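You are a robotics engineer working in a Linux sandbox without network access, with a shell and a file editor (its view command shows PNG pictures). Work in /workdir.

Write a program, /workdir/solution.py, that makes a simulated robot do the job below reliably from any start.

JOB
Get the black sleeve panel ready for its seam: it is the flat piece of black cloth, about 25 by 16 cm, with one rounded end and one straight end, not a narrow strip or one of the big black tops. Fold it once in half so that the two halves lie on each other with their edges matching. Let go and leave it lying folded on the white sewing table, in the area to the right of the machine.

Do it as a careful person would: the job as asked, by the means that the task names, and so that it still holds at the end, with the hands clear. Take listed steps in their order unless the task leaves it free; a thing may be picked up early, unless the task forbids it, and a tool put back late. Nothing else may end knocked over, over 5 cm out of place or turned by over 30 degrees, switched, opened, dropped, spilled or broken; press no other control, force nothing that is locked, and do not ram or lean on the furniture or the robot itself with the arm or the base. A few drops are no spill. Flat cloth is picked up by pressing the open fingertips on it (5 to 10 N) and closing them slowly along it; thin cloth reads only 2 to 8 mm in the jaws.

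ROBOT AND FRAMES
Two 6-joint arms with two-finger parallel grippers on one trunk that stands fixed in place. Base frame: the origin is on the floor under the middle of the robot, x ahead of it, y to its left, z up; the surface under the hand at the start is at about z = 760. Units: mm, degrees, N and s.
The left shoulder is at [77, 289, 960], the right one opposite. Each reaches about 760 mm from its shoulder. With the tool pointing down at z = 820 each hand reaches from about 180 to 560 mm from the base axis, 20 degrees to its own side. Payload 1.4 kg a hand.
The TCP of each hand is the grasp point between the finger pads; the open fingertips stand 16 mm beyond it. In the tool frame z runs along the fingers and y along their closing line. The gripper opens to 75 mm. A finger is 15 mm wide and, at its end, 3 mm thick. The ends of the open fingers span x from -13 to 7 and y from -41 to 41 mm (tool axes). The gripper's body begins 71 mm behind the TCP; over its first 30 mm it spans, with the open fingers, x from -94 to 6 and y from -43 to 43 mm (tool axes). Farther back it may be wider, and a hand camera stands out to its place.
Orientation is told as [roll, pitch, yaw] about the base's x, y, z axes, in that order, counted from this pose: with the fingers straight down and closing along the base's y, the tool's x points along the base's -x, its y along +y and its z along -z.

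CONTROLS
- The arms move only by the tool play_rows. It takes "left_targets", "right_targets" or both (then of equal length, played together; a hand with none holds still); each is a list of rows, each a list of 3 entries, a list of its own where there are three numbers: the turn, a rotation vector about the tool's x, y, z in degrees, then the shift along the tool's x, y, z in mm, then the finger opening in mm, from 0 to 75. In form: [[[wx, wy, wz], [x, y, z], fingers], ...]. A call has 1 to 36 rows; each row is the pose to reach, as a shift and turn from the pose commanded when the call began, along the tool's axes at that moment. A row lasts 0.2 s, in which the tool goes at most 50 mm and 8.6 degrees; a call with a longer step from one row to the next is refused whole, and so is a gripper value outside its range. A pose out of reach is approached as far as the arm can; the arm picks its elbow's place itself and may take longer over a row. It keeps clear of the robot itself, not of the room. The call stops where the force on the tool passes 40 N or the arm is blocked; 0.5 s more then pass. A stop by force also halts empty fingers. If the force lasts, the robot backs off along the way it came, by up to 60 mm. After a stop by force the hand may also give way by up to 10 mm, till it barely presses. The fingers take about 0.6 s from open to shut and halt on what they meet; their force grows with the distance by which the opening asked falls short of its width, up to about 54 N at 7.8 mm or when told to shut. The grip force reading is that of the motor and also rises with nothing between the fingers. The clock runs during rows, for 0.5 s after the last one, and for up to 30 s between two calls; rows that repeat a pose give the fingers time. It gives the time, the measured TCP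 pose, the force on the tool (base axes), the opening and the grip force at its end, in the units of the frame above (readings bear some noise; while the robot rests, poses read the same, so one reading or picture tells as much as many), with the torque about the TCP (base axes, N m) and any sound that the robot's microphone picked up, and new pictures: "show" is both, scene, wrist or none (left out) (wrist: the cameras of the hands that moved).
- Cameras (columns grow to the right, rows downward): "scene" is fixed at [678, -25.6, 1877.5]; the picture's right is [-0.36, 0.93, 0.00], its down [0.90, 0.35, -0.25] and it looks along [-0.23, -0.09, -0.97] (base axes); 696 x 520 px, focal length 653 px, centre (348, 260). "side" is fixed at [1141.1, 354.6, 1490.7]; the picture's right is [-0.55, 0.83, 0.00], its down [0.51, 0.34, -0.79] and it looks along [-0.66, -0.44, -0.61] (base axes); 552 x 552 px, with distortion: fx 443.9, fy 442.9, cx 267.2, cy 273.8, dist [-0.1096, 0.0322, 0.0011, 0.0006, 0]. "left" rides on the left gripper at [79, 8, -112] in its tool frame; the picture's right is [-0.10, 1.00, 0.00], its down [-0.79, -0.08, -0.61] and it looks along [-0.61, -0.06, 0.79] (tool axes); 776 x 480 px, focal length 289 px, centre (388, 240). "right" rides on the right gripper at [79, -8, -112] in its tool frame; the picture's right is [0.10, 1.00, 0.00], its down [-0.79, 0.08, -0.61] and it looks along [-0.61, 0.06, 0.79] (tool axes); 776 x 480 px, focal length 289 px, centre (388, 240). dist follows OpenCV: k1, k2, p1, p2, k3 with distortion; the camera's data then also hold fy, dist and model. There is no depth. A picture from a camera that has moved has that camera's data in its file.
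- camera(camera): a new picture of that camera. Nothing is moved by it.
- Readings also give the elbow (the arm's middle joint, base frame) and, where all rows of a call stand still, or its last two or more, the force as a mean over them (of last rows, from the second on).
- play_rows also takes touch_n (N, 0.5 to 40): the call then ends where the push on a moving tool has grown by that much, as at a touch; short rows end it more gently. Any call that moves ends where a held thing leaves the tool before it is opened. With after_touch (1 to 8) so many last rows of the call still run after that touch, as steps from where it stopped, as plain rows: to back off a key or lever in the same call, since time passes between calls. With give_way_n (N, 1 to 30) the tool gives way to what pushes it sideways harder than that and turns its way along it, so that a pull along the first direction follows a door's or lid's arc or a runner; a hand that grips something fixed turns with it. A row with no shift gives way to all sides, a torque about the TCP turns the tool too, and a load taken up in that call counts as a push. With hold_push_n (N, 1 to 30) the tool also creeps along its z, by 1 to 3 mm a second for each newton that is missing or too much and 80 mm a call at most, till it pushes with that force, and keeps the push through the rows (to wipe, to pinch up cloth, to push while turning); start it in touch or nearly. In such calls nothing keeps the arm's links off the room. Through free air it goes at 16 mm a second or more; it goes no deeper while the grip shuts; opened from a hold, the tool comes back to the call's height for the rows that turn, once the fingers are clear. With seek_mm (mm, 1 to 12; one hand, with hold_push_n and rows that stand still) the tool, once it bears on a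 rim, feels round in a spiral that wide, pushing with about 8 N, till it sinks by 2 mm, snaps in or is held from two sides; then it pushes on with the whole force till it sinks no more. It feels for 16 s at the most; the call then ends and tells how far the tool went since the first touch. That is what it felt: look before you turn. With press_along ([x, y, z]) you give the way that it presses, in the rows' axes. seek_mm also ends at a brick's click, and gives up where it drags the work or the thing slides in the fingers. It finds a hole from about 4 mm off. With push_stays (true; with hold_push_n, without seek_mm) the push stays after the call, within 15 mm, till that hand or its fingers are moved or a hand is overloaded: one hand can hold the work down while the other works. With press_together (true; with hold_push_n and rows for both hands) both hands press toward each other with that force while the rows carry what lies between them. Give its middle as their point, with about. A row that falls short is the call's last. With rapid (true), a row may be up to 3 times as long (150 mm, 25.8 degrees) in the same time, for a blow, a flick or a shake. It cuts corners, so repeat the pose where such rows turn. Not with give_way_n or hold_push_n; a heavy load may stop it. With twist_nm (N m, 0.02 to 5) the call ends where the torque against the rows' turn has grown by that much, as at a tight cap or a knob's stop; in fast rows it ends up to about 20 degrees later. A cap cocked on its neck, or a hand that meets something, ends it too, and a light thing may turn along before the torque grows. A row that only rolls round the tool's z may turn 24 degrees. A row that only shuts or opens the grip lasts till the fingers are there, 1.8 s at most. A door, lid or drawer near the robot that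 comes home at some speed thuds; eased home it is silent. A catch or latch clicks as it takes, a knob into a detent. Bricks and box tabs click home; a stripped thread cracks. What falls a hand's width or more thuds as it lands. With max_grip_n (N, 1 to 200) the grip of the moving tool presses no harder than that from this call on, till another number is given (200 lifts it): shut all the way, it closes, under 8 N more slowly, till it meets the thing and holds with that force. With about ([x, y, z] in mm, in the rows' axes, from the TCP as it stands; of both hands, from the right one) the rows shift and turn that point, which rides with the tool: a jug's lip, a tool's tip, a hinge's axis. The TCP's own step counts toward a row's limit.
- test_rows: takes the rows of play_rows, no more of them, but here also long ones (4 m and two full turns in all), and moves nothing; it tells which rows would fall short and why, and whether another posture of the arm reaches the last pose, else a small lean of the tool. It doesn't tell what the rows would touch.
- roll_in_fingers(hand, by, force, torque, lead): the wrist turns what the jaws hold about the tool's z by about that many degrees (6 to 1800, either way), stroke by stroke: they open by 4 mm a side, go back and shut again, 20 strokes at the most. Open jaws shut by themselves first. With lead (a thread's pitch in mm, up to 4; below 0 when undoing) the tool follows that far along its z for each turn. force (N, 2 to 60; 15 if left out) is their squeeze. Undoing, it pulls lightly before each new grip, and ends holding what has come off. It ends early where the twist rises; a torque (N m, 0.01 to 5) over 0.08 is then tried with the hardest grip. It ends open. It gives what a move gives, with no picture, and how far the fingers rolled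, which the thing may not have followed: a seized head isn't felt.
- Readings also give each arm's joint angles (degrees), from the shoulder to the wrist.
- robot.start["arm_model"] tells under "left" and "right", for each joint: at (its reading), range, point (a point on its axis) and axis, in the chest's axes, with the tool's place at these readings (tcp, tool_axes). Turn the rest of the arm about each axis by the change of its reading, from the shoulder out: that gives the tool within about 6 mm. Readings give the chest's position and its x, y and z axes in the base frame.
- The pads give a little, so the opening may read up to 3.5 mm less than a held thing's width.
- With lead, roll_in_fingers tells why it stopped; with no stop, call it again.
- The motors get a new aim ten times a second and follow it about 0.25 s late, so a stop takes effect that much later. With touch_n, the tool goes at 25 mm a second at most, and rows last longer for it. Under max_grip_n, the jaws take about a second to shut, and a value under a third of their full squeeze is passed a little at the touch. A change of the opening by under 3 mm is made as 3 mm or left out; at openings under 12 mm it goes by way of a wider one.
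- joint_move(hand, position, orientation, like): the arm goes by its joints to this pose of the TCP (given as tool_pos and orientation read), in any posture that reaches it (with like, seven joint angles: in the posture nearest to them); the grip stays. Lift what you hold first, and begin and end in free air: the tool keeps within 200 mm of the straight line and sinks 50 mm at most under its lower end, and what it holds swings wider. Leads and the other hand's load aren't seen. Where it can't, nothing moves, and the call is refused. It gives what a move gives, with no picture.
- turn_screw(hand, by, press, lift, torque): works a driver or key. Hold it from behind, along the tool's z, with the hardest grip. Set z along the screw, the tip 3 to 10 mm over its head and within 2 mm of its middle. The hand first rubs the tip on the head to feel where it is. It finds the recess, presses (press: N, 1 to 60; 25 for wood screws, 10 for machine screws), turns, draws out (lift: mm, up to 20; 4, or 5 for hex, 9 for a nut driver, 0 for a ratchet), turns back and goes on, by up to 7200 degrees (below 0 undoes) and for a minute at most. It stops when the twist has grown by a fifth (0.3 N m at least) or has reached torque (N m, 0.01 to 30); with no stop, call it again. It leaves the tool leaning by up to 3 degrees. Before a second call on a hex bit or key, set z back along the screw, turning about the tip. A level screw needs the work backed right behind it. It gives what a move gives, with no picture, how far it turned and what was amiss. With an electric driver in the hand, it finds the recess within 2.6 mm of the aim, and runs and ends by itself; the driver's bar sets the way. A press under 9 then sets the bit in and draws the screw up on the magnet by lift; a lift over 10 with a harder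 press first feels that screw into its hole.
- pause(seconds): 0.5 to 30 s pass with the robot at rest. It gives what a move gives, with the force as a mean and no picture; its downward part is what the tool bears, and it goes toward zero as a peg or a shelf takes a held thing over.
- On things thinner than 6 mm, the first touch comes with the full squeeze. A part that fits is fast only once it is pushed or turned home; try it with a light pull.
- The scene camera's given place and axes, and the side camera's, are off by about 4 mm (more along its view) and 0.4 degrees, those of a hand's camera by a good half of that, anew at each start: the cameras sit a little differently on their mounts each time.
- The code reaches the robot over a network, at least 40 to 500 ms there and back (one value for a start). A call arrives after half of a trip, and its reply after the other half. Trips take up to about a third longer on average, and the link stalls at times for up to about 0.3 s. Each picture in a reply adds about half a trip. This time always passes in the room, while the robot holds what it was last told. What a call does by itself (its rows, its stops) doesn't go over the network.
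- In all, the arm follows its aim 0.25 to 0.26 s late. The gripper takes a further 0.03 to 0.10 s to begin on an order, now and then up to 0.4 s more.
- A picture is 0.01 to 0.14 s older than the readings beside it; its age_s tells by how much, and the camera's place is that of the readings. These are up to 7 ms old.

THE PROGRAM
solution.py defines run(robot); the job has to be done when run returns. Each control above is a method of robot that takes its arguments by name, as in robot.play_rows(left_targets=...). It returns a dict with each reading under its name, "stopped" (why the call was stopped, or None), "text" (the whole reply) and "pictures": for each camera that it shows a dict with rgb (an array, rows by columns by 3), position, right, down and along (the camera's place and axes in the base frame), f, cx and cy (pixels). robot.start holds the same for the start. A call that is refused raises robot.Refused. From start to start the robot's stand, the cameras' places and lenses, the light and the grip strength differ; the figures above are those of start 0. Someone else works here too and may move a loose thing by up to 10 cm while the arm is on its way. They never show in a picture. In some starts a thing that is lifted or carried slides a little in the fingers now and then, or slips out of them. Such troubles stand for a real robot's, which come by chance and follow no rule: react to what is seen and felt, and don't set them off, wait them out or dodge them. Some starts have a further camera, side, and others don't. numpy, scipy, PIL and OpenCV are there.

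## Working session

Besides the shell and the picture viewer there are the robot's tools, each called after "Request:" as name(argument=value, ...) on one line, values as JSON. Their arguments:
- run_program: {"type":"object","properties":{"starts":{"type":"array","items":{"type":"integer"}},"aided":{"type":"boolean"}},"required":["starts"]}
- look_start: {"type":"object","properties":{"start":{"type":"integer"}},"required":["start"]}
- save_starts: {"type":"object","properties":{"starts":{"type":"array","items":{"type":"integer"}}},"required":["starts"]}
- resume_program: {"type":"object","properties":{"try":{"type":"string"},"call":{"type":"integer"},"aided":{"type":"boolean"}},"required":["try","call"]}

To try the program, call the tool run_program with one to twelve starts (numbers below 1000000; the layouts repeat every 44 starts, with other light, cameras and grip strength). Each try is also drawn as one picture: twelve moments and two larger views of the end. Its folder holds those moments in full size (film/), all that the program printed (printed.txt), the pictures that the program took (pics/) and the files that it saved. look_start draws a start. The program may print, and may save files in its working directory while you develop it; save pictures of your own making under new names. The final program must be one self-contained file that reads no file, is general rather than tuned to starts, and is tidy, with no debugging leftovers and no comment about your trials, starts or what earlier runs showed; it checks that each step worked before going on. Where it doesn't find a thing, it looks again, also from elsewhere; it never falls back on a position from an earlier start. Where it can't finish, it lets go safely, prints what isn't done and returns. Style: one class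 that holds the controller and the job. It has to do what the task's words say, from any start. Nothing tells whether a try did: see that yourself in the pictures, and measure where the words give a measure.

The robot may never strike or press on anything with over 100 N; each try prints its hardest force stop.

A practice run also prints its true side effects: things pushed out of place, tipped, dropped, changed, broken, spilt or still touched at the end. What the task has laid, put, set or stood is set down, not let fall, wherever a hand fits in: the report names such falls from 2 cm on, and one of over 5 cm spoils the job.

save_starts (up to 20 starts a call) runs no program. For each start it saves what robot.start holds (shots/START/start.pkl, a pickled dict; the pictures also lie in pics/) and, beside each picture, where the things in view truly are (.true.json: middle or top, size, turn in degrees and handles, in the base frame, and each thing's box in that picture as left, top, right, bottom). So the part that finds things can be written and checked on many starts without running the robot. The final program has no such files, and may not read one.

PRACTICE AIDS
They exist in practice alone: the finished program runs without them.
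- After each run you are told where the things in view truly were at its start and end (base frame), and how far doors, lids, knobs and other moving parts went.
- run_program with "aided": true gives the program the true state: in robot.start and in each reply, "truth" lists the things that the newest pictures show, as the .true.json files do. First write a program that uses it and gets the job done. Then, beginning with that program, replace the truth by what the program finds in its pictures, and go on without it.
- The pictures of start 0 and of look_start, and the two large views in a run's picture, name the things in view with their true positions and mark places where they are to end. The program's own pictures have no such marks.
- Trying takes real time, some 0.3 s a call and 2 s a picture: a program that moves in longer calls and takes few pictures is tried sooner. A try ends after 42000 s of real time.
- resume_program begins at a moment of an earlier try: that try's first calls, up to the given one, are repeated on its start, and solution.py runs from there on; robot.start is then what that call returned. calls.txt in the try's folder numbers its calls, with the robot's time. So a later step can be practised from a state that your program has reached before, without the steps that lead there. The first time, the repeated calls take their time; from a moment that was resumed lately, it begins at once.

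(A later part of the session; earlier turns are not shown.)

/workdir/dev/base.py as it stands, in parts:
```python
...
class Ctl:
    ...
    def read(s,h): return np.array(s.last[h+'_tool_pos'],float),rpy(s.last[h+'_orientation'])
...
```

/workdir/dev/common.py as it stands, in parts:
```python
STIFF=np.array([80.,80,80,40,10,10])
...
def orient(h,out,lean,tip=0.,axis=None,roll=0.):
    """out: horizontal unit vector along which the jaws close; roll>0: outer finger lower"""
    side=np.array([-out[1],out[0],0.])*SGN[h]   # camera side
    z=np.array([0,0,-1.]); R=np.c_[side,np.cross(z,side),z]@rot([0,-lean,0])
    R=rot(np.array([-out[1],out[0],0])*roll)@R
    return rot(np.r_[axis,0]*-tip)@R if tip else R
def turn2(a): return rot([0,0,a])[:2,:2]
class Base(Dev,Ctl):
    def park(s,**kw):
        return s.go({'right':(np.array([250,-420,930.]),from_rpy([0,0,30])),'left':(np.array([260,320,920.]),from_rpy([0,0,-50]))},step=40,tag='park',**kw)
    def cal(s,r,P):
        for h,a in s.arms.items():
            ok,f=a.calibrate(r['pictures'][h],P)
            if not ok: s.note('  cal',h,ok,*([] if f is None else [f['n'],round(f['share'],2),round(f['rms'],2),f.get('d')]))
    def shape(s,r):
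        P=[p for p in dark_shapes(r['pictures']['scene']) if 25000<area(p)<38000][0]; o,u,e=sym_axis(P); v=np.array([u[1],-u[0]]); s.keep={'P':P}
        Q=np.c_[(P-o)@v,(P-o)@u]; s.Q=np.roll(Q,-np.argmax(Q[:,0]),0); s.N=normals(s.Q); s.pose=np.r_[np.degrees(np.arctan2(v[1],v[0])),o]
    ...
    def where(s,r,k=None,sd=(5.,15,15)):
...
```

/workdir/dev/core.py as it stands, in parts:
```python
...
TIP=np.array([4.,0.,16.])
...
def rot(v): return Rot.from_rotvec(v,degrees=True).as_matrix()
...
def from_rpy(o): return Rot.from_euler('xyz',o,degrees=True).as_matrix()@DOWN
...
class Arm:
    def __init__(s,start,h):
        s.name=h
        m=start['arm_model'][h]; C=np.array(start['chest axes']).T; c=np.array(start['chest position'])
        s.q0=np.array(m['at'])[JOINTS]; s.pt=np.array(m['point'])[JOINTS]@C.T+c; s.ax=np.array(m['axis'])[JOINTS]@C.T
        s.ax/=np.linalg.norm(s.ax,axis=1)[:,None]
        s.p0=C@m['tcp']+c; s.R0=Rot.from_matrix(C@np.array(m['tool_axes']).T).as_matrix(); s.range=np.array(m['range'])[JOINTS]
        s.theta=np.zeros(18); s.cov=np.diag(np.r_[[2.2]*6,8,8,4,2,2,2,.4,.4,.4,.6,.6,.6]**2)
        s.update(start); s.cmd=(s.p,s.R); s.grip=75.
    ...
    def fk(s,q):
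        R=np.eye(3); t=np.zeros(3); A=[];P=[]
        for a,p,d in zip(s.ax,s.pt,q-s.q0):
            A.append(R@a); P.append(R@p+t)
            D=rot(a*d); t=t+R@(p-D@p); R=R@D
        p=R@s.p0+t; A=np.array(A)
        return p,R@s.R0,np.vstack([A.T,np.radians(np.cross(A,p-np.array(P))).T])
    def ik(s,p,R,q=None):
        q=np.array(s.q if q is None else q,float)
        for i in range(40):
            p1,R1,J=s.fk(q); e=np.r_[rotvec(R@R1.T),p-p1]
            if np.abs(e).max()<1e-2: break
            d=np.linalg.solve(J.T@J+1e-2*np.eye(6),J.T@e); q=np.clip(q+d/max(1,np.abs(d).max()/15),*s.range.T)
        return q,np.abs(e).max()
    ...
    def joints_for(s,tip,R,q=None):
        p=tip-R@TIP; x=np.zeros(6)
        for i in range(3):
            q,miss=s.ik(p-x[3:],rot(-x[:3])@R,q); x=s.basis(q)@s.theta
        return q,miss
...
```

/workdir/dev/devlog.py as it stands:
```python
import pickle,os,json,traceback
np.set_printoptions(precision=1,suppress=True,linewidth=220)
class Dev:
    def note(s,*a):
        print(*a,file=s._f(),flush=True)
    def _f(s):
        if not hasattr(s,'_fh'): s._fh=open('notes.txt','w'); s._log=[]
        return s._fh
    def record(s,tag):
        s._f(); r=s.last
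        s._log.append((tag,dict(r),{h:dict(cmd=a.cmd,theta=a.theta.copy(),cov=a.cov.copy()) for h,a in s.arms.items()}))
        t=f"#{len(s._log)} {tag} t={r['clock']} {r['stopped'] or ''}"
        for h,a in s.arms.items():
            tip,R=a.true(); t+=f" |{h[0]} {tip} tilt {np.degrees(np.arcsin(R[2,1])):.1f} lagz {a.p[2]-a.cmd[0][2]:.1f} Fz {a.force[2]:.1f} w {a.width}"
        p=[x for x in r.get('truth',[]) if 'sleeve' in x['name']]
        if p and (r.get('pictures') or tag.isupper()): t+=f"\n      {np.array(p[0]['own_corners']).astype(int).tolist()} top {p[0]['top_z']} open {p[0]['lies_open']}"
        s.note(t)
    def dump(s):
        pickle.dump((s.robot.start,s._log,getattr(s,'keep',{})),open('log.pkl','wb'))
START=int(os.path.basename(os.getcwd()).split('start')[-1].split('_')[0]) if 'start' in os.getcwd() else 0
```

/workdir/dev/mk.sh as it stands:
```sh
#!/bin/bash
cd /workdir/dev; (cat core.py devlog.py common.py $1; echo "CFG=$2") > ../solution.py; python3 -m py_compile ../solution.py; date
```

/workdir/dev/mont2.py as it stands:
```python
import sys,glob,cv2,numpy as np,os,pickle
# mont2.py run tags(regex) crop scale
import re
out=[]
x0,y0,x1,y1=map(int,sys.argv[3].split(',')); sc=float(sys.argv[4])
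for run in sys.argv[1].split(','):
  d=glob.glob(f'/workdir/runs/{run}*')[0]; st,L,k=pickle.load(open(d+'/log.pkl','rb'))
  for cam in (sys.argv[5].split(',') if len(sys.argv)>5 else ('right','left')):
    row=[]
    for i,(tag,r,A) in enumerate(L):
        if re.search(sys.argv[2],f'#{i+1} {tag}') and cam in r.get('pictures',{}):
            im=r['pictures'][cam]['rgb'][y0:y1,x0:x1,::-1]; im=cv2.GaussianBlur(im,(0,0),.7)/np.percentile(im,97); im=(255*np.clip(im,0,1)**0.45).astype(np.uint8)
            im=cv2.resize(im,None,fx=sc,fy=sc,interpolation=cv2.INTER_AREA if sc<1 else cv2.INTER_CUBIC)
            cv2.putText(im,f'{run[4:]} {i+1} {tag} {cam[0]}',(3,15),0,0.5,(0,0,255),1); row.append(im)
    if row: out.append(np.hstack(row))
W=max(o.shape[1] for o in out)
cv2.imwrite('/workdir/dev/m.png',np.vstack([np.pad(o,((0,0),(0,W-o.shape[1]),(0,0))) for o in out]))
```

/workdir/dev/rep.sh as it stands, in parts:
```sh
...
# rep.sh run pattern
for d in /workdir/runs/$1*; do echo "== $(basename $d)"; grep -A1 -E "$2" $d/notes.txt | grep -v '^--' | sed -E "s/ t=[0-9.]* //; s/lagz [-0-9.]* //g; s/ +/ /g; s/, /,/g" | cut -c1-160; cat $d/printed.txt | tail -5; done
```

```bash
cd /workdir; sed -n '9,40p' runs/007_start0/notes.txt | sed -E "s/lagz [-0-9.]* //g; s/ +/ /g" | cut -c1-200; python3 - <<'E'
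import pickle,json
for run in ('007_start0','007_start2','007_start3'):
    st,L,k=pickle.load(open(f'runs/{run}/log.pkl','rb'))
    print(run,[(t,r['left_gripper_width'],r['left_gripper_force'],r['right_gripper_width'],r['right_gripper_force']) for t,r,A in L[7:14]])
E
```

```text
#5 hover t=11.5 |l [505.7 -24.1 769.5] tilt -3.1 Fz 1.8 w 21.8 |r [ 492.1 -179.1 767.3] tilt 3.3 Fz 1.2 w 21.4
#6 settle t=12.2 |l [505.7 -24.1 769.6] tilt -3.1 Fz 1.5 w 21.8 |r [ 494.6 -178.5 768.5] tilt 3.0 Fz 1.2 w 21.4
#7 press t=14.8 |l [505.2 -24.1 757.6] tilt -3.0 Fz 9.4 w 21.8 |r [ 494.5 -179.4 761. ] tilt 2.6 Fz 10.0 w 21.4
#8 close t=22.4 |l [506.9 -26.6 757.9] tilt -2.6 Fz 9.8 w 1.7 |r [ 493.5 -178.3 761. ] tilt 2.7 Fz 9.3 w 1.4
#9 LIFT t=25.7 |l [495.1 -27.8 782.2] tilt -3.5 Fz -0.1 w 1.2 |r [ 480.2 -177.5 783.7] tilt 3.6 Fz -1.3 w 1.3
 [[378, -196, 761], [479, -179, 784], [495, -11, 788], [357, -15, 761]] top 790.0 open 0.96
 where (array([ 3.4, 435.1, -87.5]), 277, 0.97, 1.21)
#10 CARRY60 t=28.2 |l [461. -32.7 809.8] tilt -0.3 Fz -0.2 w 1.2 |r [ 463.6 -184.7 801.6] tilt 0.2 Fz -0.8 w 1.3
 [[371, -201, 761], [462, -185, 802], [460, -15, 816], [351, -20, 761]] top 816.0 open 0.82
#11 CARRY90 t=30.8 stopped in row 9 (left hand): the held thing left the tool; the commanded pose is now the measured one |l [429.7 -32. 819.5] tilt 13.7 Fz 0.0 w 0.0 |r [ 438.4 -189.5 810.1] tilt -13
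 [[352, -210, 761], [436, -189, 811], [505, -45, 761], [354, -28, 761]] top 816.0 open 0.94
 where (array([ -3.7, 424.3, -111.8]), 239, 0.98, 0.99)
#12 CARRY120 t=34.1 |l [393.1 -51.5 805.7] tilt 27.1 Fz -1.0 w 0.0 |r [ 388.3 -213.1 802. ] tilt -27.2 Fz -1.1 w 0.9
 [[303, -201, 761], [385, -213, 803], [499, -92, 772], [363, -29, 761]] top 807.0 open 0.92
#13 CARRY150 t=36.7 |l [370.1 -49.9 783.3] tilt 36.7 Fz 2.0 w 0.0 |r [ 366.5 -212.3 779.4] tilt -36.2 Fz 1.9 w 0.9
 [[301, -201, 761], [363, -212, 780], [455, -70, 794], [364, -29, 761]] top 794.0 open 0.82
 where (array([ -4.7, 419.9, -127.4]), 49, 0.47, 1.98)
#14 LAY t=38.8 |l [359.8 -49.4 761.5] tilt 36.8 Fz 2.2 w 0.0 |r [ 360.4 -210.5 763.9] tilt -36.7 Fz 2.2 w 0.9
 [[301, -201, 761], [357, -210, 765], [432, -58, 765], [364, -29, 761]] top 775.0 open 0.79
#15 settle t=39.5 |l [362.5 -51.4 764.8] tilt 37.4 Fz -3.2 w 0.0 |r [ 367.8 -208.5 769.7] tilt -37.7 Fz 1.4 w 0.9
#16 settle t=40.3 |l [364.2 -55.7 770.6] tilt 38.1 Fz -2.2 w 0.0 |r [ 365. -209.2 769.9] tilt -37.8 Fz -3.4 w 0.9
goal {'left': array([364.1, -54.3, 770. ]), 'right': array([ 366.1, -208.4, 770. ])}
#17 laid t=41.0 |l [364.2 -55.7 770.6] tilt 38.1 Fz -2.3 w 0.0 |r [ 364.9 -209.2 769.8] tilt -37.7 Fz -2.7 w 0.9
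 [[301, -201, 761], [362, -209, 771], [434, -60, 772], [364, -29, 761]] top 778.0 open 0.8
#18 OPEN t=42.2 |l [364.6 -56.2 771.1] tilt 38.2 Fz -2.3 w 12.0 |r [ 365.3 -209.5 770.3] tilt -37.9 Fz -3.0 w 12.0
 [[301, -201, 761], [360, -208, 771], [433, -60, 767], [364, -29, 761]] top 776.0 open 0.8
#19 back t=44.8 |l [332. -51.6 789. ] tilt 36.9 Fz -2.4 w 12.0 |r [ 332.2 -211.4 793.5] tilt -37.0 Fz -2.3 w 12.0
 [[301, -201, 761], [359, -208, 768], [433, -60, 768], [364, -29, 761]] top 777.0 open 0.8
#20 view t=46.8 |l [382.1 -42.1 820.2] tilt -0.9 Fz 0.3 w 59.8 |r [ 369.6 -221.8 822.3] tilt 1.1 Fz 1.2 w 59.7
 [[301, -201, 761], [359, -208, 768], [433, -60, 768], [364, -29, 761]] top 777.0 open 0.8
#21 park t=49.7 |l [260.8 321.5 918.5] tilt -0.7 Fz 1.1 w 59.8 |r [ 244.1 -418.5 925.1] tilt 1.1 Fz -0.5 w 59.7
 [[301, -201, 761], [359, -208, 768], [433, -60, 768], [364, -29, 761]] top 777.0 open 0.8
007_start0 [('close', 1.7, 21.6, 1.4, 53.9), ('LIFT', 1.2, 19.4, 1.3, 54.2), ('CARRY60', 1.2, 19.2, 1.3, 54.3), ('CARRY90', 0.0, 2.0, 1.3, 53.5), ('CARRY120', 0.0, 1.4, 0.9, 54.1), ('CARRY150', 0.0, 1.9, 0.9, 54.0), ('LAY', 0.0, 1.8, 0.9, 54.0)]
007_start2 [('close', 3.4, 0.1, 3.4, 0.0), ('LIFT', 1.5, 54.7, 1.5, 54.7), ('CARRY60', 1.5, 55.5, 1.5, 55.1), ('CARRY90', 1.1, 54.6, 1.5, 54.6), ('CARRY120', 1.1, 54.7, 1.5, 54.7), ('CARRY150', 1.1, 55.3, 1.5, 55.6), ('LAY', 1.1, 54.9, 1.5, 55.2)]
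007_start3 [('press', 21.6, 0.1, 22.0, 0.2), ('close', 6.9, 0.1, 7.6, 0.0), ('LIFT', 1.5, 45.6, 0.0, 38.0), ('CARRY60', 1.4, 44.4, 0.0, 38.2), ('CARRY90', 1.3, 44.7, 0.0, 38.8), ('CARRY120', 1.3, 43.8, 0.0, 39.0), ('CARRY150', 1.3, 43.7, 0.0, 38.3)]
```

```bash
cd /workdir/dev; python3 mont2.py 007_start2 'LIFT|CARRY90|CARRY150|laid|back' 130,60,650,420 0.6
```

```text
(no output)
```

View /workdir/dev/m.png

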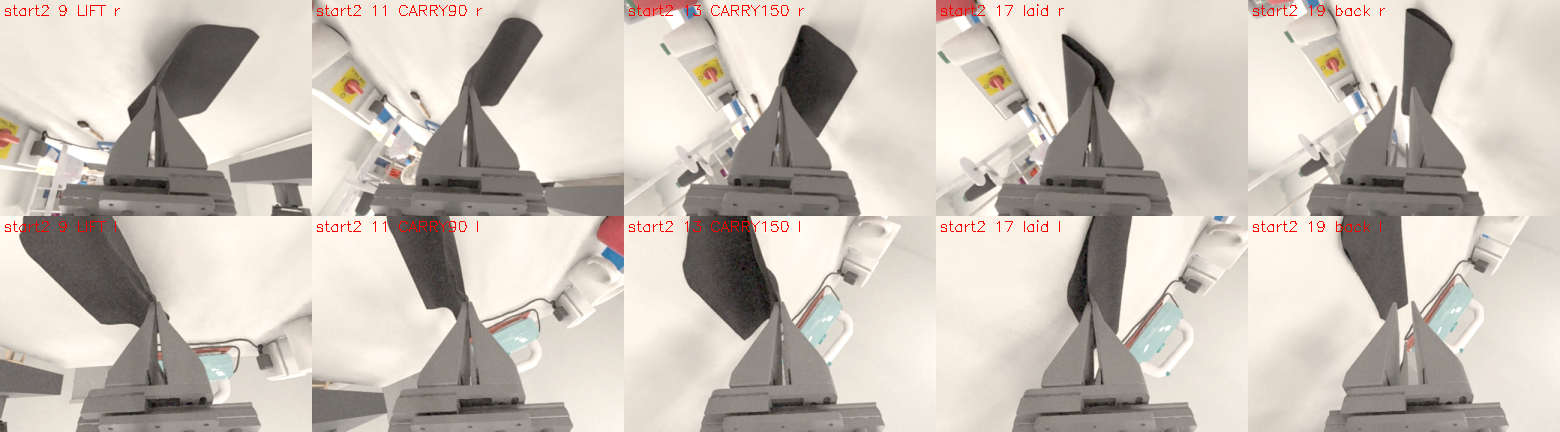

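```bash
cd /workdir/dev; cat > t4.py <<'E'
exec(open('core.py').read())
import pickle
np.set_printoptions(precision=0,suppress=True,linewidth=200)
S=[pickle.load(open(f'../shots/{i}/start.pkl','rb')) for i in range(32)]
def skeleton(a,q):
    R=np.eye(3); t=np.zeros(3); P=[]
    for ax,p,d in zip(a.ax,a.pt,q-a.q0):
        P.append(R@p+t); D=rot(ax*d); t=t+R@(p-D@p); R=R@D
    p,Rt,_=a.fk(q)
    return P,p,Rt
a=Arm(S[0],'right'); print(a.range, a.pt, S[0]['right_elbow'])
for h,cands in (('right',[((250,-420,930),30),((200,-450,930),0),((150,-480,930),-20),((120,-520,930),-40),((200,-200,900),0),((170,-380,900),0)]),('left',[((260,320,920),-50),((200,400,930),0),((150,450,930),20),((170,380,900),0),((200,300,900),0)])):
  for pos,yaw in cands:
    out=[]
    for i,st in enumerate(S):
        a=Arm(st,h); q,miss=a.ik(np.array(pos,float),from_rpy([0,0,yaw]))
        P,p,R=skeleton(a,q)
        pts=np.vstack([np.linspace(P[0],P[2],8),np.linspace(P[2],P[3],8),np.linspace(P[3],p-R[:,2]*70,8),[p+R@[-60,0,-80],p+R@[50,0,-112]]])
        c=np.array(st['pictures']['scene']['position'])
        X,Y=np.meshgrid(np.linspace(330,580,8),np.linspace(-220,140,10)); T=np.c_[X.ravel(),Y.ravel(),np.full(X.size,760)]
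        d=T-c; d/=np.linalg.norm(d,axis=1)[:,None]
        out.append(np.linalg.norm(np.cross(d[:,None],(pts-c)[None]),axis=2).min())
    print(h,pos,yaw,round(miss,1),q,np.sort(out)[:6])
E
python3 t4.py
```

```text
[[-148.  173.]
 [ -88.  118.]
 [   2.  175.]
 [ -88.   88.]
 [   2.  178.]
 [-118.  118.]] [[  60. -300.  919.]
 [  78. -291.  960.]
 [ 113. -274. 1221.]
 [ 336. -163. 1261.]
 [ 372. -145. 1187.]
 [ 336. -163. 1152.]] [113.1, -274.0, 1221.2]
right (250, -420, 930) 30 0.0 [-23.  -4. 120.  64.  90. -53.] [131. 157. 158. 165. 175. 186.]
right (200, -450, 930) 0 0.0 [-39.  -6. 122.  64.  90. -39.] [176. 230. 231. 239. 247. 248.]
right (150, -480, 930) -20 0.0 [-56.  -7. 123.  64.  90. -36.] [209. 263. 277. 278. 280. 284.]
right (120, -520, 930) -40 0.0 [-69.  -0. 116.  64.  90. -29.] [222. 267. 277. 278. 280. 284.]
right (200, -200, 900) 0 0.0 [ 29. -11. 133.  58.  90.  29.] [47. 49. 54. 55. 58. 73.]
right (170, -380, 900) 0 0.0 [-27. -20. 139.  61.  90. -27.] [149. 200. 201. 202. 205. 209.]
left (260, 320, 920) -50 0.0 [  3.  -8. 126.  62.  90. -47.] [101. 115. 122. 124. 139. 140.]
left (200, 400, 930) 0 0.0 [-29. -13. 127.  65.  90. -29.] [195. 221. 234. 240. 271. 272.]
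left (150, 450, 930) 20 0.0 [-51. -12. 127.  65.  90. -31.] [225. 246. 264. 302. 306. 312.]
left (170, 380, 900) 0 0.0 [-27. -20. 139.  61.  90. -27.] [198. 223. 234. 242. 264. 265.]
left (200, 300, 900) 0 0.0 [  0. -17. 137.  60.  90.   0.] [120. 145. 152. 161. 179. 180.]
```

```bash
cd /workdir/dev; cat > t5.py <<'E'
exec(open('core.py').read())
src=open('common.py').read(); exec(src[:src.index('class Base')])
import pickle
np.set_printoptions(precision=0,suppress=True,linewidth=200)
st=pickle.load(open(f'../shots/1/start.pkl','rb'))
for h,y in (('left',30),('right',-115)):
  a=Arm(st,h)
  for x in (510,560,580,600):
    for lean,tilt in ((20,0),(25,0),(30,0),(35,0),(25,10)):
        R=orient(h,np.array([1.,0]),lean,tilt,np.array([0,1.]))
        q,miss=a.joints_for(np.array([x,y,760.]),R)
        p,Rq,J=a.fk(q); F=np.array([0,0,-7]); tau=(np.degrees(J[3:]).T@F+J[:3].T@np.cross(Rq@TIP,F))/1000
        print(h,x,lean,tilt,q,round(miss,1),np.degrees(tau/STIFF).round(1).tolist())
E
python3 t5.py
```

```text
left 510 20 0 [ 29.  64.  53.  53.  73. -59.] 0.0 [0.0, 2.5, 1.3, 0.2, 0.6, -0.0]
left 510 25 0 [ 28.  61.  59.  48.  68. -60.] 0.0 [0.0, 2.5, 1.4, 0.3, 1.2, -0.0]
left 510 30 0 [ 26.  58.  65.  42.  63. -60.] 0.0 [0.0, 2.5, 1.4, 0.4, 1.7, -0.0]
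left 510 35 0 [ 24.  57.  70.  37.  59. -61.] 0.0 [0.0, 2.5, 1.4, 0.5, 2.3, -0.0]
left 510 25 10 [ 30.  52.  78.  29.  73. -60.] 0.0 [0.0, 2.5, 1.5, 0.7, 0.5, 0.3]
left 560 20 0 [ 27.  85.  11.  71.  72. -61.] 2.9 [0.0, 2.7, 1.4, 0.4, 0.6, 0.1]
left 560 25 0 [ 25.  84.  14.  70.  68. -62.] 1.1 [0.0, 2.7, 1.4, 0.3, 1.2, 0.0]
left 560 30 0 [ 24.  77.  28.  62.  63. -63.] 0.0 [0.0, 2.7, 1.4, 0.4, 1.8, -0.0]
left 560 35 0 [ 22.  72.  39.  54.  58. -63.] 0.0 [0.0, 2.7, 1.5, 0.4, 2.3, -0.0]
left 560 25 10 [ 27.  63.  56.  40.  72. -62.] 0.0 [0.0, 2.7, 1.6, 0.7, 0.6, 0.3]
left 580 20 0 [ 26.  89.   2.  72.  72. -62.] 7.4 [0.0, 2.8, 1.5, 0.5, 0.6, 0.2]
left 580 25 0 [ 24.  87.   8.  70.  68. -62.] 5.2 [0.0, 2.8, 1.5, 0.5, 1.2, 0.1]
left 580 30 0 [ 23.  84.  14.  66.  63. -63.] 2.8 [0.0, 2.8, 1.5, 0.5, 1.7, 0.1]
left 580 35 0 [ 22.  85.  14.  66.  58. -64.] 1.2 [0.0, 2.8, 1.5, 0.5, 2.3, 0.0]
left 580 25 10 [ 26.  70.  43.  47.  72. -63.] 0.0 [0.0, 2.8, 1.6, 0.7, 0.6, 0.3]
left 600 20 0 [ 25.  82.  19.  62.  72. -62.] 11.5 [0.0, 2.9, 1.6, 0.6, 0.6, 0.3]
left 600 25 0 [ 24.  89.   3.  68.  68. -62.] 10.0 [0.0, 2.9, 1.6, 0.6, 1.1, 0.2]
left 600 30 0 [ 22.  87.   8.  66.  63. -63.] 7.4 [0.0, 2.9, 1.6, 0.6, 1.7, 0.2]
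left 600 35 0 [ 21.  82.  19.  59.  58. -63.] 5.4 [0.0, 2.9, 1.6, 0.6, 2.3, 0.1]
left 600 25 10 [ 25.  84.  14.  62.  72. -64.] 0.3 [0.0, 2.9, 1.6, 0.7, 0.6, 0.3]
right 510 20 0 [ 20.  55.  70.  48.  71. -68.] 0.0 [0.0, 2.3, 1.3, 0.2, 0.6, 0.0]
right 510 25 0 [ 19.  53.  73.  45.  66. -70.] 0.0 [0.0, 2.3, 1.3, 0.2, 1.3, 0.0]
right 510 30 0 [ 17.  52.  76.  42.  61. -71.] 0.0 [0.0, 2.3, 1.3, 0.3, 1.9, 0.0]
right 510 35 0 [ 15.  52.  79.  39.  56. -72.] 0.0 [0.0, 2.3, 1.3, 0.3, 2.5, 0.0]
right 510 25 10 [ 20.  45.  90.  26.  70. -69.] 0.0 [0.0, 2.3, 1.4, 0.6, 0.8, 0.3]
right 560 20 0 [ 19.  70.  40.  63.  71. -70.] 0.0 [0.0, 2.6, 1.3, 0.1, 0.7, 0.0]
right 560 25 0 [ 17.  67.  46.  59.  66. -72.] 0.0 [0.0, 2.6, 1.3, 0.2, 1.3, 0.0]
right 560 30 0 [ 15.  66.  50.  55.  61. -73.] 0.0 [0.0, 2.6, 1.4, 0.2, 1.9, 0.0]
right 560 35 0 [ 13.  64.  54.  52.  56. -74.] 0.0 [0.0, 2.6, 1.4, 0.3, 2.5, 0.0]
right 560 25 10 [ 18.  55.  71.  36.  69. -71.] 0.0 [0.0, 2.6, 1.5, 0.6, 0.8, 0.3]
right 580 20 0 [ 18.  83.  14.  75.  71. -71.] 1.1 [0.0, 2.7, 1.4, 0.2, 0.7, 0.0]
right 580 25 0 [ 16.  80.  20.  72.  66. -72.] 0.0 [0.0, 2.7, 1.4, 0.2, 1.3, 0.0]
right 580 30 0 [ 15.  75.  32.  65.  61. -73.] 0.0 [0.0, 2.7, 1.4, 0.2, 1.9, 0.0]
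right 580 35 0 [ 13.  72.  38.  61.  56. -74.] 0.0 [0.0, 2.6, 1.4, 0.3, 2.5, 0.0]
right 580 25 10 [ 17.  60.  62.  41.  69. -72.] 0.0 [0.0, 2.7, 1.5, 0.6, 0.9, 0.3]
right 600 20 0 [ 17.  80.  22.  68.  71. -71.] 6.5 [0.0, 2.7, 1.4, 0.3, 0.6, 0.1]
right 600 25 0 [ 16.  80.  21.  68.  66. -72.] 4.8 [0.0, 2.7, 1.4, 0.3, 1.3, 0.1]
right 600 30 0 [ 14.  84.  14.  71.  61. -73.] 2.6 [0.0, 2.8, 1.4, 0.4, 1.9, 0.1]
right 600 35 0 [ 13.  85.  14.  71.  56. -74.] 1.5 [0.0, 2.7, 1.4, 0.3, 2.5, 0.1]
right 600 25 10 [ 17.  66.  50.  47.  69. -72.] 0.0 [0.0, 2.8, 1.5, 0.6, 0.9, 0.3]
```

```bash
mkdir -p /workdir/dev/old && cd /workdir/dev && cp core.py common.py e5.py devlog.py mk.sh old/ && cat > lib.py <<'E'
"""Fold the black sleeve panel in half along its long axis, with both hands.

The fixed camera gives the panel's outline.  The hand cameras, matched against
that outline, tell where the fingertips truly are.  Both hands pinch the far
long edge, lift it till the cloth hangs, and roll it down onto the near edge.

A pose on the table is (turn, x, y).  In the panel's own frame the first
coordinate runs across it, away from the robot, and the second along it.
"""
from types import SimpleNamespace

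import cv2
import numpy as np
from scipy import ndimage
from scipy.optimize import least_squares
from scipy.spatial import cKDTree
from scipy.spatial.transform import Rotation

TABLE = 760.0
SIDE = {"left": 1, "right": -1}
DOWN = np.diag([-1.0, 1.0, -1.0])
UP = np.array([0.0, 0.0, 1.0])
TIP = np.array([4.0, 0.0, 16.0])  # the fingers' end, in the tool frame
JOINTS = [0, 1, 3, 4, 5, 6]  # the readings that belong to real joints
FRICTION = np.array([0.2, 0.75, 0.65, 0.4, 0.4, 0.25])  # degrees of dead band
STIFFNESS = np.array([80.0, 80, 80, 40, 10, 10])  # N m per radian
# Spread of an arm's unknown errors: joint zeros, base shift, tool shift, base turn, sag.
ERROR_PRIOR = np.diag(np.r_[[2.2] * 6, 8, 8, 4, [2] * 3, [0.4] * 3, [0.6] * 3] ** 2)


# ---------------------------------------------------------------- geometry

def rot(vector):
    return Rotation.from_rotvec(vector, degrees=True).as_matrix()


def rotvec(matrix):
    return Rotation.from_matrix(matrix).as_rotvec(degrees=True)


def flat_turn(angle):
    c, s = np.cos(np.radians(angle)), np.sin(np.radians(angle))
    return np.array([[c, -s], [s, c]])


def place(pose, points):
    """From the panel's frame to the table."""
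    return np.asarray(points, float) @ flat_turn(pose[0]).T + pose[1:]


def unplace(pose, points):
    """From the table to the panel's frame."""
    return (np.asarray(points, float) - pose[1:]) @ flat_turn(pose[0])


def above(xy, height=1.0):
    """Points at this height over the table."""
    xy = np.asarray(xy, float)
    return np.concatenate([xy, np.full(xy.shape[:-1] + (1,), TABLE + height)], -1)


def attitude(hand, turn, lean, tilt=0.0):
    """Jaws closing across the panel, the hand leaning out to its own side and
    the fingers tilted to point away from the robot."""
    return rot([0, 0, turn]) @ rot([0, -tilt, 0]) @ rot([0, 0, -90 * SIDE[hand]]) @ DOWN @ rot([0, -lean, 0])


def resample(outline, step=2.0):
    closed = np.vstack([outline, outline[:1]])
    run = np.r_[0, np.cumsum(np.linalg.norm(np.diff(closed, axis=0), axis=1))]
    at = np.linspace(0, run[-1], int(run[-1] / step), endpoint=False)
    return np.c_[np.interp(at, run, closed[:, 0]), np.interp(at, run, closed[:, 1])]


def area(outline):
    x, y = outline.T
    return 0.5 * np.sum(x * np.roll(y, -1) - y * np.roll(x, -1))


def normals(outline):
    tangent = np.roll(outline, -2, 0) - np.roll(outline, 2, 0)
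    tangent /= np.linalg.norm(tangent, axis=1)[:, None] + 1e-9
    return np.c_[tangent[:, 1], -tangent[:, 0]]


def main_axes(outline):
    """The pose of the centroid, with the second axis along the shape and to the left."""
    m = cv2.moments(outline.astype(np.float32))
    turn = np.degrees(0.5 * np.arctan2(2 * m["mu11"], m["mu20"] - m["mu02"])) % 180 - 90
    return np.array([turn, m["m10"] / m["m00"], m["m01"] / m["m00"]])


def mirror_pose(outline):
    """The pose on the outline's line of symmetry, and how far the halves differ."""
    first, tree = main_axes(outline), cKDTree(resample(outline, 0.5))

    def pose_of(x):
        return np.r_[first[0] + x[0], place(first, [x[1], 0])]

    def misfit(x):
        pose = pose_of(x)
        return tree.query(place(pose, unplace(pose, outline) * [-1, 1]))[0]

    fit = least_squares(misfit, [0.0, 0.0], loss="soft_l1")
    return pose_of(fit.x), np.sqrt(np.mean(fit.fun ** 2))


def fit_pattern(pattern, outline):
    """The pose that lays the pattern on the outline, and each pattern point's distance from it."""
    tree, centre = cKDTree(resample(outline, 0.5)), main_axes(outline)
    middle = main_axes(pattern)[1:]
    fits = []
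    for turn in centre[0] + np.array([0, -15, 15, 180]):
        first = np.r_[turn, centre[1:] - flat_turn(turn) @ middle]
        fits.append(least_squares(lambda pose: tree.query(place(pose, pattern))[0], first,
                                  loss="cauchy", f_scale=2.0, diff_step=1e-4))
    best = min(fits, key=lambda fit: fit.cost)
    return best.x, best.fun


# ------------------------------------------------------------------ vision

def project(cam, points):
    ray = np.asarray(points, float) - np.asarray(cam["position"])
    depth = np.maximum(ray @ np.asarray(cam["along"]), 1e-3)
    x, y = ray @ np.asarray(cam["right"]) / depth, ray @ np.asarray(cam["down"]) / depth
    if "dist" in cam:
        k1, k2, p1, p2, k3 = cam["dist"]
        r2 = x * x + y * y
        gain = 1 + k1 * r2 + k2 * r2 ** 2 + k3 * r2 ** 3
        x, y = (x * gain + 2 * p1 * x * y + p2 * (r2 + 2 * x * x),
                y * gain + p1 * (r2 + 2 * y * y) + 2 * p2 * x * y)
    return np.stack([cam["cx"] - 0.5 + cam["f"] * x, cam["cy"] - 0.5 + cam.get("fy", cam["f"]) * y], -1)


def gray(cam):
    return cam["rgb"].astype(np.float32).mean(2)


def brightness(cam, xy):
    """What the camera sees at these places on the table; NaN outside its picture."""
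    uv = project(cam, above(xy))
    return ndimage.map_coordinates(gray(cam), [uv[..., 1], uv[..., 0]], order=1, cval=np.nan)


def disc(size):
    return cv2.getStructuringElement(cv2.MORPH_ELLIPSE, (size, size))


def dark_shapes(cam):
    """Outlines of the broad black things on the table; cords and narrow strips are left out."""
    corner = np.array([170, -480])
    top = brightness(cam, np.moveaxis(np.mgrid[:620, :860], 0, -1) + corner)
    black, white = np.nanpercentile(top, [2, 70])
    dark = (np.nan_to_num(top, nan=white) < black + 0.35 * (white - black)).astype(np.uint8)
    dark = cv2.morphologyEx(dark, cv2.MORPH_OPEN, disc(9))
    dark &= cv2.dilate(cv2.morphologyEx(dark, cv2.MORPH_OPEN, disc(41)), disc(41))
    shapes = []
    for contour in cv2.findContours(dark, cv2.RETR_EXTERNAL, cv2.CHAIN_APPROX_NONE)[0]:
        outline = contour[:, 0, ::-1].astype(float) + corner
        if abs(area(outline)) < 6000:
            continue
        outline = outline if area(outline) > 0 else outline[::-1]
        outline = resample(ndimage.gaussian_filter1d(outline, 2, axis=0, mode="wrap"))
        out, steps = normals(outline), np.arange(-8, 8.01, 0.25)
        profile = np.nan_to_num(brightness(cam, outline[:, None] + steps[:, None] * out[:, None]), nan=white)
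        low, high = profile[:, :6].mean(1), profile[:, -6:].mean(1)
        light = np.clip((profile - low[:, None]) / np.maximum(high - low, 1)[:, None] * 5 - 2, 0, 1)
        shift = np.where(high - low > 0.3 * (white - black), 8.125 - 0.25 * light.sum(1), 0)
        outline = outline + np.clip(shift, -5, 5)[:, None] * out
        shapes.append(resample(ndimage.gaussian_filter1d(outline, 0.8, axis=0, mode="wrap")))
    return shapes


def flat_panel(shapes):
    """Pose and pattern of the shape that has the size and symmetry of the open panel."""
    for outline in shapes:
        if 22000 < area(outline) < 42000:
            pose, misfit = mirror_pose(outline)
            pattern = unplace(pose, outline)
            width, length = np.ptp(pattern, axis=0)
            if misfit < 2.0 and 130 < width < 190 and 215 < length < 285:
                return pose, pattern
    return None


def hand_view(arm, cam):
    """Dark-to-light edge points in a hand's picture, their normals, and what the fingers hide."""
    hidden = np.zeros(cam["rgb"].shape[:2], np.uint8)
    w = arm.width / 2
    finger = np.array([(7, w, 16), (7, w + 3, 16), (-13, w, 16), (-94, w, -71),
                       (6, w + 28, -55), (6, w + 28, -75), (6, w, -75)])
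    body = np.array([(x, y, z) for x in (6, -20) for y in (-50, 50) for z in (-58, -120)])
    for part in (finger, finger * [1, -1, 1], body):
        corners = project(cam, arm.position + part @ arm.axes.T).astype(np.int32)
        cv2.fillConvexPoly(hidden, cv2.convexHull(corners), 1)
    hidden = cv2.dilate(hidden, np.ones((15, 15), np.uint8)) > 0
    hidden[:7] = hidden[-7:] = hidden[:, :7] = hidden[:, -7:] = True

    image, near = cv2.GaussianBlur(gray(cam), (0, 0), 1.0), np.ones((9, 9), np.uint8)
    low, high = cv2.erode(image, near), cv2.dilate(image, near)
    slope = np.dstack([cv2.Sobel(image, cv2.CV_32F, 1, 0), cv2.Sobel(image, cv2.CV_32F, 0, 1)]) / 8
    steep = np.linalg.norm(slope, axis=2) + 1e-6
    offset = ((low + high) / 2 - image) / steep
    edge = ((low < 0.42 * high) & (high > 0.5 * np.percentile(image, 75)) & (np.abs(offset) < 0.55)
            & (steep > 0.1 * (high - low)) & ~hidden)
    towards_light = slope[edge] / steep[edge][:, None]
    return np.argwhere(edge)[:, ::-1] + towards_light * offset[edge][:, None], towards_light, hidden


def align(views, predict, guess, spread, gates):
    """Find the parameters that lay a predicted outline on the edges of the views.

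    predict(x) gives, for each view, the outline's pixels and those of points just outside it.
    """
    x, prior = guess.copy(), np.linalg.inv(spread)
    if any(len(edges) == 0 for edges, _, _ in views):
        return None
    for gate in np.repeat(gates, 2):
        pairs, in_view = [], 0
        for (edges, light, hidden), (uv, outside) in zip(views, predict(x)):
            out = np.gradient(uv, axis=0)[:, ::-1] * [1, -1]
            out *= (np.sign(np.sum(out * (outside - uv), 1)) / (np.linalg.norm(out, axis=1) + 1e-9))[:, None]
            column, row = np.clip(uv, 0, np.array(hidden.shape[::-1]) - 1).astype(int).T
            visible = ~hidden[row, column]
            distance, nearest = cKDTree(np.c_[edges, light * gate * 1.5]).query(np.c_[uv, out * gate * 1.5])
            good = visible & (distance < 1.3 * gate)
            pairs.append((good, edges[nearest[good]], light[nearest[good]]))
            in_view += visible.sum()

        def misfit(x):
            return np.concatenate([np.sum((uv[good] - edges) * light, 1)
                                   for (uv, _), (good, edges, light) in zip(predict(x), pairs)])

        error = misfit(x)
        if len(error) < 20:
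            return None
        slope = np.stack([(misfit(x + dx) - error) / 1e-3 for dx in np.eye(len(x)) * 1e-3], 1)
        weight = 1 / (6 * (max(gate / 3, 0.7) ** 2 + error ** 2))
        information = slope.T @ (slope * weight[:, None])
        x = x - np.linalg.solve(information + prior, slope.T @ (weight * error) + prior @ (x - guess))
    return SimpleNamespace(x=x, information=information, share=len(error) / in_view,
                           count=len(error), rms=np.sqrt(np.mean(misfit(x) ** 2)))


# -------------------------------------------------------------- kinematics

def arm_model(start, hand):
    model = start["arm_model"][hand]
    chest, origin = np.array(start["chest axes"]).T, np.array(start["chest position"])
    axes = np.array(model["axis"])[JOINTS] @ chest.T
    return SimpleNamespace(
        zero=np.array(model["at"])[JOINTS], limits=np.array(model["range"])[JOINTS].T,
        joint_points=np.array(model["point"])[JOINTS] @ chest.T + origin,
        joint_axes=axes / np.linalg.norm(axes, axis=1)[:, None],
        zero_position=chest @ model["tcp"] + origin,
        zero_axes=Rotation.from_matrix(chest @ np.array(model["tool_axes"]).T).as_matrix(),
        errors=np.zeros(len(ERROR_PRIOR)), spread=ERROR_PRIOR)


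def forward(arm, joints):
    """The TCP's position and axes as they would be read, and the Jacobian (turn, shift)."""
    turn, shift, axes, points = np.eye(3), np.zeros(3), [], []
    for axis, point, angle in zip(arm.joint_axes, arm.joint_points, joints - arm.zero):
        axes.append(turn @ axis)
        points.append(turn @ point + shift)
        step = rot(axis * angle)
        shift, turn = shift + turn @ (point - step @ point), turn @ step
    position, axes = turn @ arm.zero_position + shift, np.array(axes)
    return position, turn @ arm.zero_axes, np.vstack([axes.T, np.radians(np.cross(axes, position - points)).T])


def inverse(arm, position, axes, joints):
    """Joint angles for a TCP pose, and by how much they miss it."""
    for _ in range(40):
        at, at_axes, jacobian = forward(arm, joints)
        miss = np.r_[rotvec(axes @ at_axes.T), position - at]
        if np.abs(miss).max() < 0.01:
            break
        step = np.linalg.solve(jacobian.T @ jacobian + 0.01 * np.eye(6), jacobian.T @ miss)
        joints = np.clip(joints + step / max(1, np.abs(step).max() / 15), *arm.limits)
    return joints, np.abs(miss).max()


def error_basis(arm, joints):
    """How each of the arm's errors turns and shifts the true tool from where it is read."""
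    position, axes, jacobian = forward(arm, joints)
    none, same = np.zeros((3, 3)), np.eye(3)
    base_turn = np.vstack([same, np.radians(np.cross(same, position - arm.joint_points[0])).T])
    sag = jacobian[:, 1:4] * jacobian[5, 1:4] / np.radians(400)
    return np.hstack([jacobian, np.vstack([none, same]), np.vstack([none, axes]), base_turn, sag])


def true_tip(arm):
    error = error_basis(arm, arm.joints) @ arm.errors
    axes = rot(error[:3]) @ arm.axes
    return arm.position + error[3:] + axes @ TIP, axes


def true_camera(arm, cam, error=None):
    error = error_basis(arm, arm.joints) @ arm.errors if error is None else error
    turn = rot(error[:3])
    return dict(cam, position=turn @ (cam["position"] - arm.position) + arm.position + error[3:],
                **{name: turn @ cam[name] for name in ("right", "down", "along")})


def joints_for(arm, tip, axes, joints):
    """Joint angles that put the fingertips truly at this pose, and by how much they miss it."""
    error = np.zeros(6)
    for _ in range(3):
        joints, miss = inverse(arm, tip - axes @ TIP - error[3:], rot(-error[:3]) @ axes, joints)
        error = error_basis(arm, joints) @ arm.errors
    return joints, miss


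def within_reach(arm, tip, axes):
    """Whether the arm gets there with its elbow still well bent."""
    joints, miss = joints_for(arm, tip, axes, arm.joints)
    return miss < 0.5 and joints[2] > 28


def command_for(arm, tip, axes, before, push=0.0):
    """The pose to command, coming from the joint angles `before`, so that the soft joints
    end with the fingertips at this pose and pushing down with this force."""
    joints, _ = joints_for(arm, tip, axes, before)
    _, read_axes, jacobian = forward(arm, joints)
    force = -push * UP
    torque = (np.degrees(jacobian[3:]).T @ force + jacobian[:3].T @ np.cross(read_axes @ TIP, force)) / 1000
    lead = FRICTION * np.clip((joints - before) / 0.4, -1, 1) + np.degrees(torque / STIFFNESS)
    return forward(arm, joints + lead)[:2], joints


def calibrate(arm, cam, outline):
    """Learn the arm's errors from where its camera sees the outline; False if it isn't there."""
    basis = error_basis(arm, arm.joints)
    guess = basis @ arm.errors
    spread = basis @ arm.spread @ basis.T + np.diag(np.r_[[0.15] * 3, [0.7] * 3] ** 2)
    rim, outside = above(outline), above(outline + normals(outline))

    def predict(error):
        true = true_camera(arm, cam, error)
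        return [(project(true, rim), project(true, outside))]

    gates = [60, 40, 25, 15, 8, 4, 2.5, 2][0 if np.trace(spread[3:, 3:]) > 64 else 3:]
    fit = align([hand_view(arm, cam)], predict, guess, spread, gates)
    arm.fit = fit
    if fit is None or fit.share < 0.75 or fit.rms > 0.8:
        return False
    news, inverse_spread = fit.x - guess, np.linalg.inv(spread)
    fit.surprise = news @ inverse_spread @ news
    if fit.surprise > 60:
        return False
    gain = arm.spread @ basis.T @ inverse_spread
    arm.errors = arm.errors + gain @ news
    arm.spread = arm.spread - gain @ (spread - np.linalg.inv(fit.information + inverse_spread)) @ gain.T
    return True

E
cat > t6.py <<'E'
exec(open('lib.py').read())
import pickle,time
src=open('old/common.py').read(); exec(src[:src.index('class Base')])
print(np.abs(attitude('left',10,25,30)-orient('left',flat_turn(10)[:,0],25,30,flat_turn(10)[:,1])).max(),np.abs(attitude('right',10,25,-3)-orient('right',flat_turn(10)[:,0],25,roll=3)).max())
np.set_printoptions(precision=1,suppress=True,linewidth=200)
for i in range(32):
    st=pickle.load(open(f'../shots/{i}/start.pkl','rb')); o=[]
    for c in ('scene','side'):
        t=time.time(); sh=dark_shapes(st['pictures'][c]); f=flat_panel(sh)
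        o+=[c,len(sh),None if f is None else (f[0],int(area(f[1])),np.ptp(f[1],axis=0)),round(time.time()-t,2)]
    print(i,*o)
E
python3 t6.py
```

```text
2.220446049250313e-16 2.220446049250313e-16
0 scene 3 (array([  0.1, 430.6, -78.5]), 32367, array([157.2, 248.7])) 0.16 side 1 (array([  0.1, 435.8, -77.9]), 32291, array([157. , 248.1])) 0.14
1 scene 3 (array([  0.1, 482.5, -27. ]), 31639, array([155.4, 245.9])) 0.12 side 1 (array([ -0.3, 479.9, -23.4]), 32286, array([157.3, 248.1])) 0.1
2 scene 3 (array([ -0.2, 434.4, -26.7]), 32136, array([156.7, 247.3])) 0.13 side 1 (array([ -0. , 429.9, -29. ]), 31875, array([156.3, 246.3])) 0.09
3 scene 3 None 0.12 side 4 (array([ -0.3, 425.3, -71.8]), 32436, array([157.1, 248.8])) 0.11
4 scene 3 (array([  0.2, 483.5, -10.2]), 32459, array([157.7, 249.3])) 0.11 side 2 (array([  0.2, 486.6, -34.6]), 33152, array([158.2, 252.9])) 0.1
5 scene 2 None 0.12 side 1 (array([ -0.2, 424. , -25.4]), 32354, array([157.7, 248.9])) 0.09
6 scene 2 None 0.09 side 2 (array([  0.1, 419.8, -74.4]), 32445, array([157.8, 248. ])) 0.1
7 scene 3 (array([ -0.1, 484.3, -25.7]), 31865, array([156. , 247.4])) 0.11 side 1 (array([  0.1, 478.8, -23.7]), 32261, array([156.6, 248.5])) 0.09
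8 scene 2 (array([ -0.3, 422.8, -19.5]), 32294, array([157.3, 248.4])) 0.1 side 2 (array([  0.1, 427.8, -23.4]), 32399, array([157.1, 248.2])) 0.11
9 scene 3 (array([  0.1, 429.7, -77.8]), 31804, array([155.7, 246.5])) 0.1 side 1 (array([ -0. , 435.1, -76.3]), 31870, array([156.3, 246.6])) 0.09
10 scene 3 (array([  0.3, 482.4, -15.3]), 31721, array([155.6, 246.6])) 0.1 side 2 (array([ -0. , 481.5, -24.4]), 32068, array([156.4, 248.2])) 0.13
11 scene 2 None 0.09 side 2 (array([ -0.6, 431. , -22.9]), 32087, array([156.5, 247.4])) 0.1
12 scene 3 (array([ -0.3, 434.3, -72.6]), 32047, array([156.5, 247.2])) 0.1 side 1 (array([  0.2, 423.2, -70.3]), 32361, array([157.5, 248.3])) 0.1
13 scene 3 (array([  0. , 483.4, -13.3]), 31710, array([155.3, 246. ])) 0.1 side 2 (array([ -0.2, 482.6, -21.7]), 31755, array([155.9, 246.2])) 0.1
14 scene 3 (array([ -0.1, 436.5, -22.1]), 31974, array([156.4, 247.3])) 0.1 side 1 (array([ -0.3, 427.3, -31.3]), 32375, array([156.6, 247.9])) 0.1
15 scene 2 None 0.11 side 2 (array([  0.1, 428.9, -67.9]), 32525, array([157.5, 248.9])) 0.1
16 scene 2 None 0.09 side 1 (array([ -0.6, 474.9, -27. ]), 32305, array([158.2, 248.6])) 0.1
17 scene 2 None 0.09 side 2 (array([  0. , 430.2, -25. ]), 32300, array([157.6, 247.8])) 0.1
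18 scene 2 None 0.08 side 2 (array([  0.2, 425.2, -79.3]), 32240, array([157.4, 247.7])) 0.1
19 scene 2 None 0.11 side 2 (array([ -0.1, 486.9, -18.7]), 31516, array([154.3, 246.1])) 0.1
20 scene 3 (array([  0.4, 436.2, -17.5]), 31777, array([156. , 247.1])) 0.11 side 1 (array([ -0.3, 431.5, -21. ]), 32462, array([157.3, 249. ])) 0.1
21 scene 3 None 0.14 side 2 (array([ -0.1, 430.2, -78.9]), 32163, array([157.1, 247.9])) 0.11
22 scene 2 (array([ -0.1, 493.6, -27.3]), 31801, array([155.4, 246.7])) 0.1 side 1 (array([  0.2, 477.2, -22.8]), 32432, array([157.7, 248.3])) 0.1
23 scene 3 (array([ -0.1, 433.3, -23.5]), 31476, array([154.8, 245.3])) 0.11 side 1 (array([ -0.1, 434.1, -24.5]), 31472, array([154.7, 245.3])) 0.09
24 scene 2 None 0.08 side 1 (array([  0.2, 426.8, -63.1]), 32683, array([158.1, 249.8])) 0.09
25 scene 3 (array([  0.2, 473.1, -26.1]), 31804, array([155.8, 246.6])) 0.1 side 2 (array([  0. , 481.4, -18.8]), 32332, array([157.2, 248.3])) 0.1
26 scene 3 (array([  0.1, 429.1, -29.1]), 31914, array([156. , 246.9])) 0.1 side 1 (array([  0.2, 420.2, -23.4]), 32875, array([158.9, 250.5])) 0.09
27 scene 2 None 0.13 side 2 (array([ -0.2, 428.3, -69.1]), 32364, array([157.9, 248.3])) 0.1
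28 scene 3 (array([  0.5, 480.2, -25. ]), 31953, array([156. , 247.3])) 0.1 side 1 (array([  0.6, 481. , -27.8]), 31715, array([155.4, 246.8])) 0.09
29 scene 3 None 0.09 side 1 (array([  0.1, 428.2, -29. ]), 32019, array([156.1, 246.9])) 0.09
30 scene 3 (array([ -0.2, 426.7, -61.2]), 32275, array([156.8, 248.6])) 0.1 side 1 (array([  0.1, 431.5, -74.6]), 32495, array([157.4, 249.3])) 0.09
31 scene 2 (array([ -0.1, 481.5, -27.8]), 31653, array([155.4, 246. ])) 0.09 side 2 None 0.09
```

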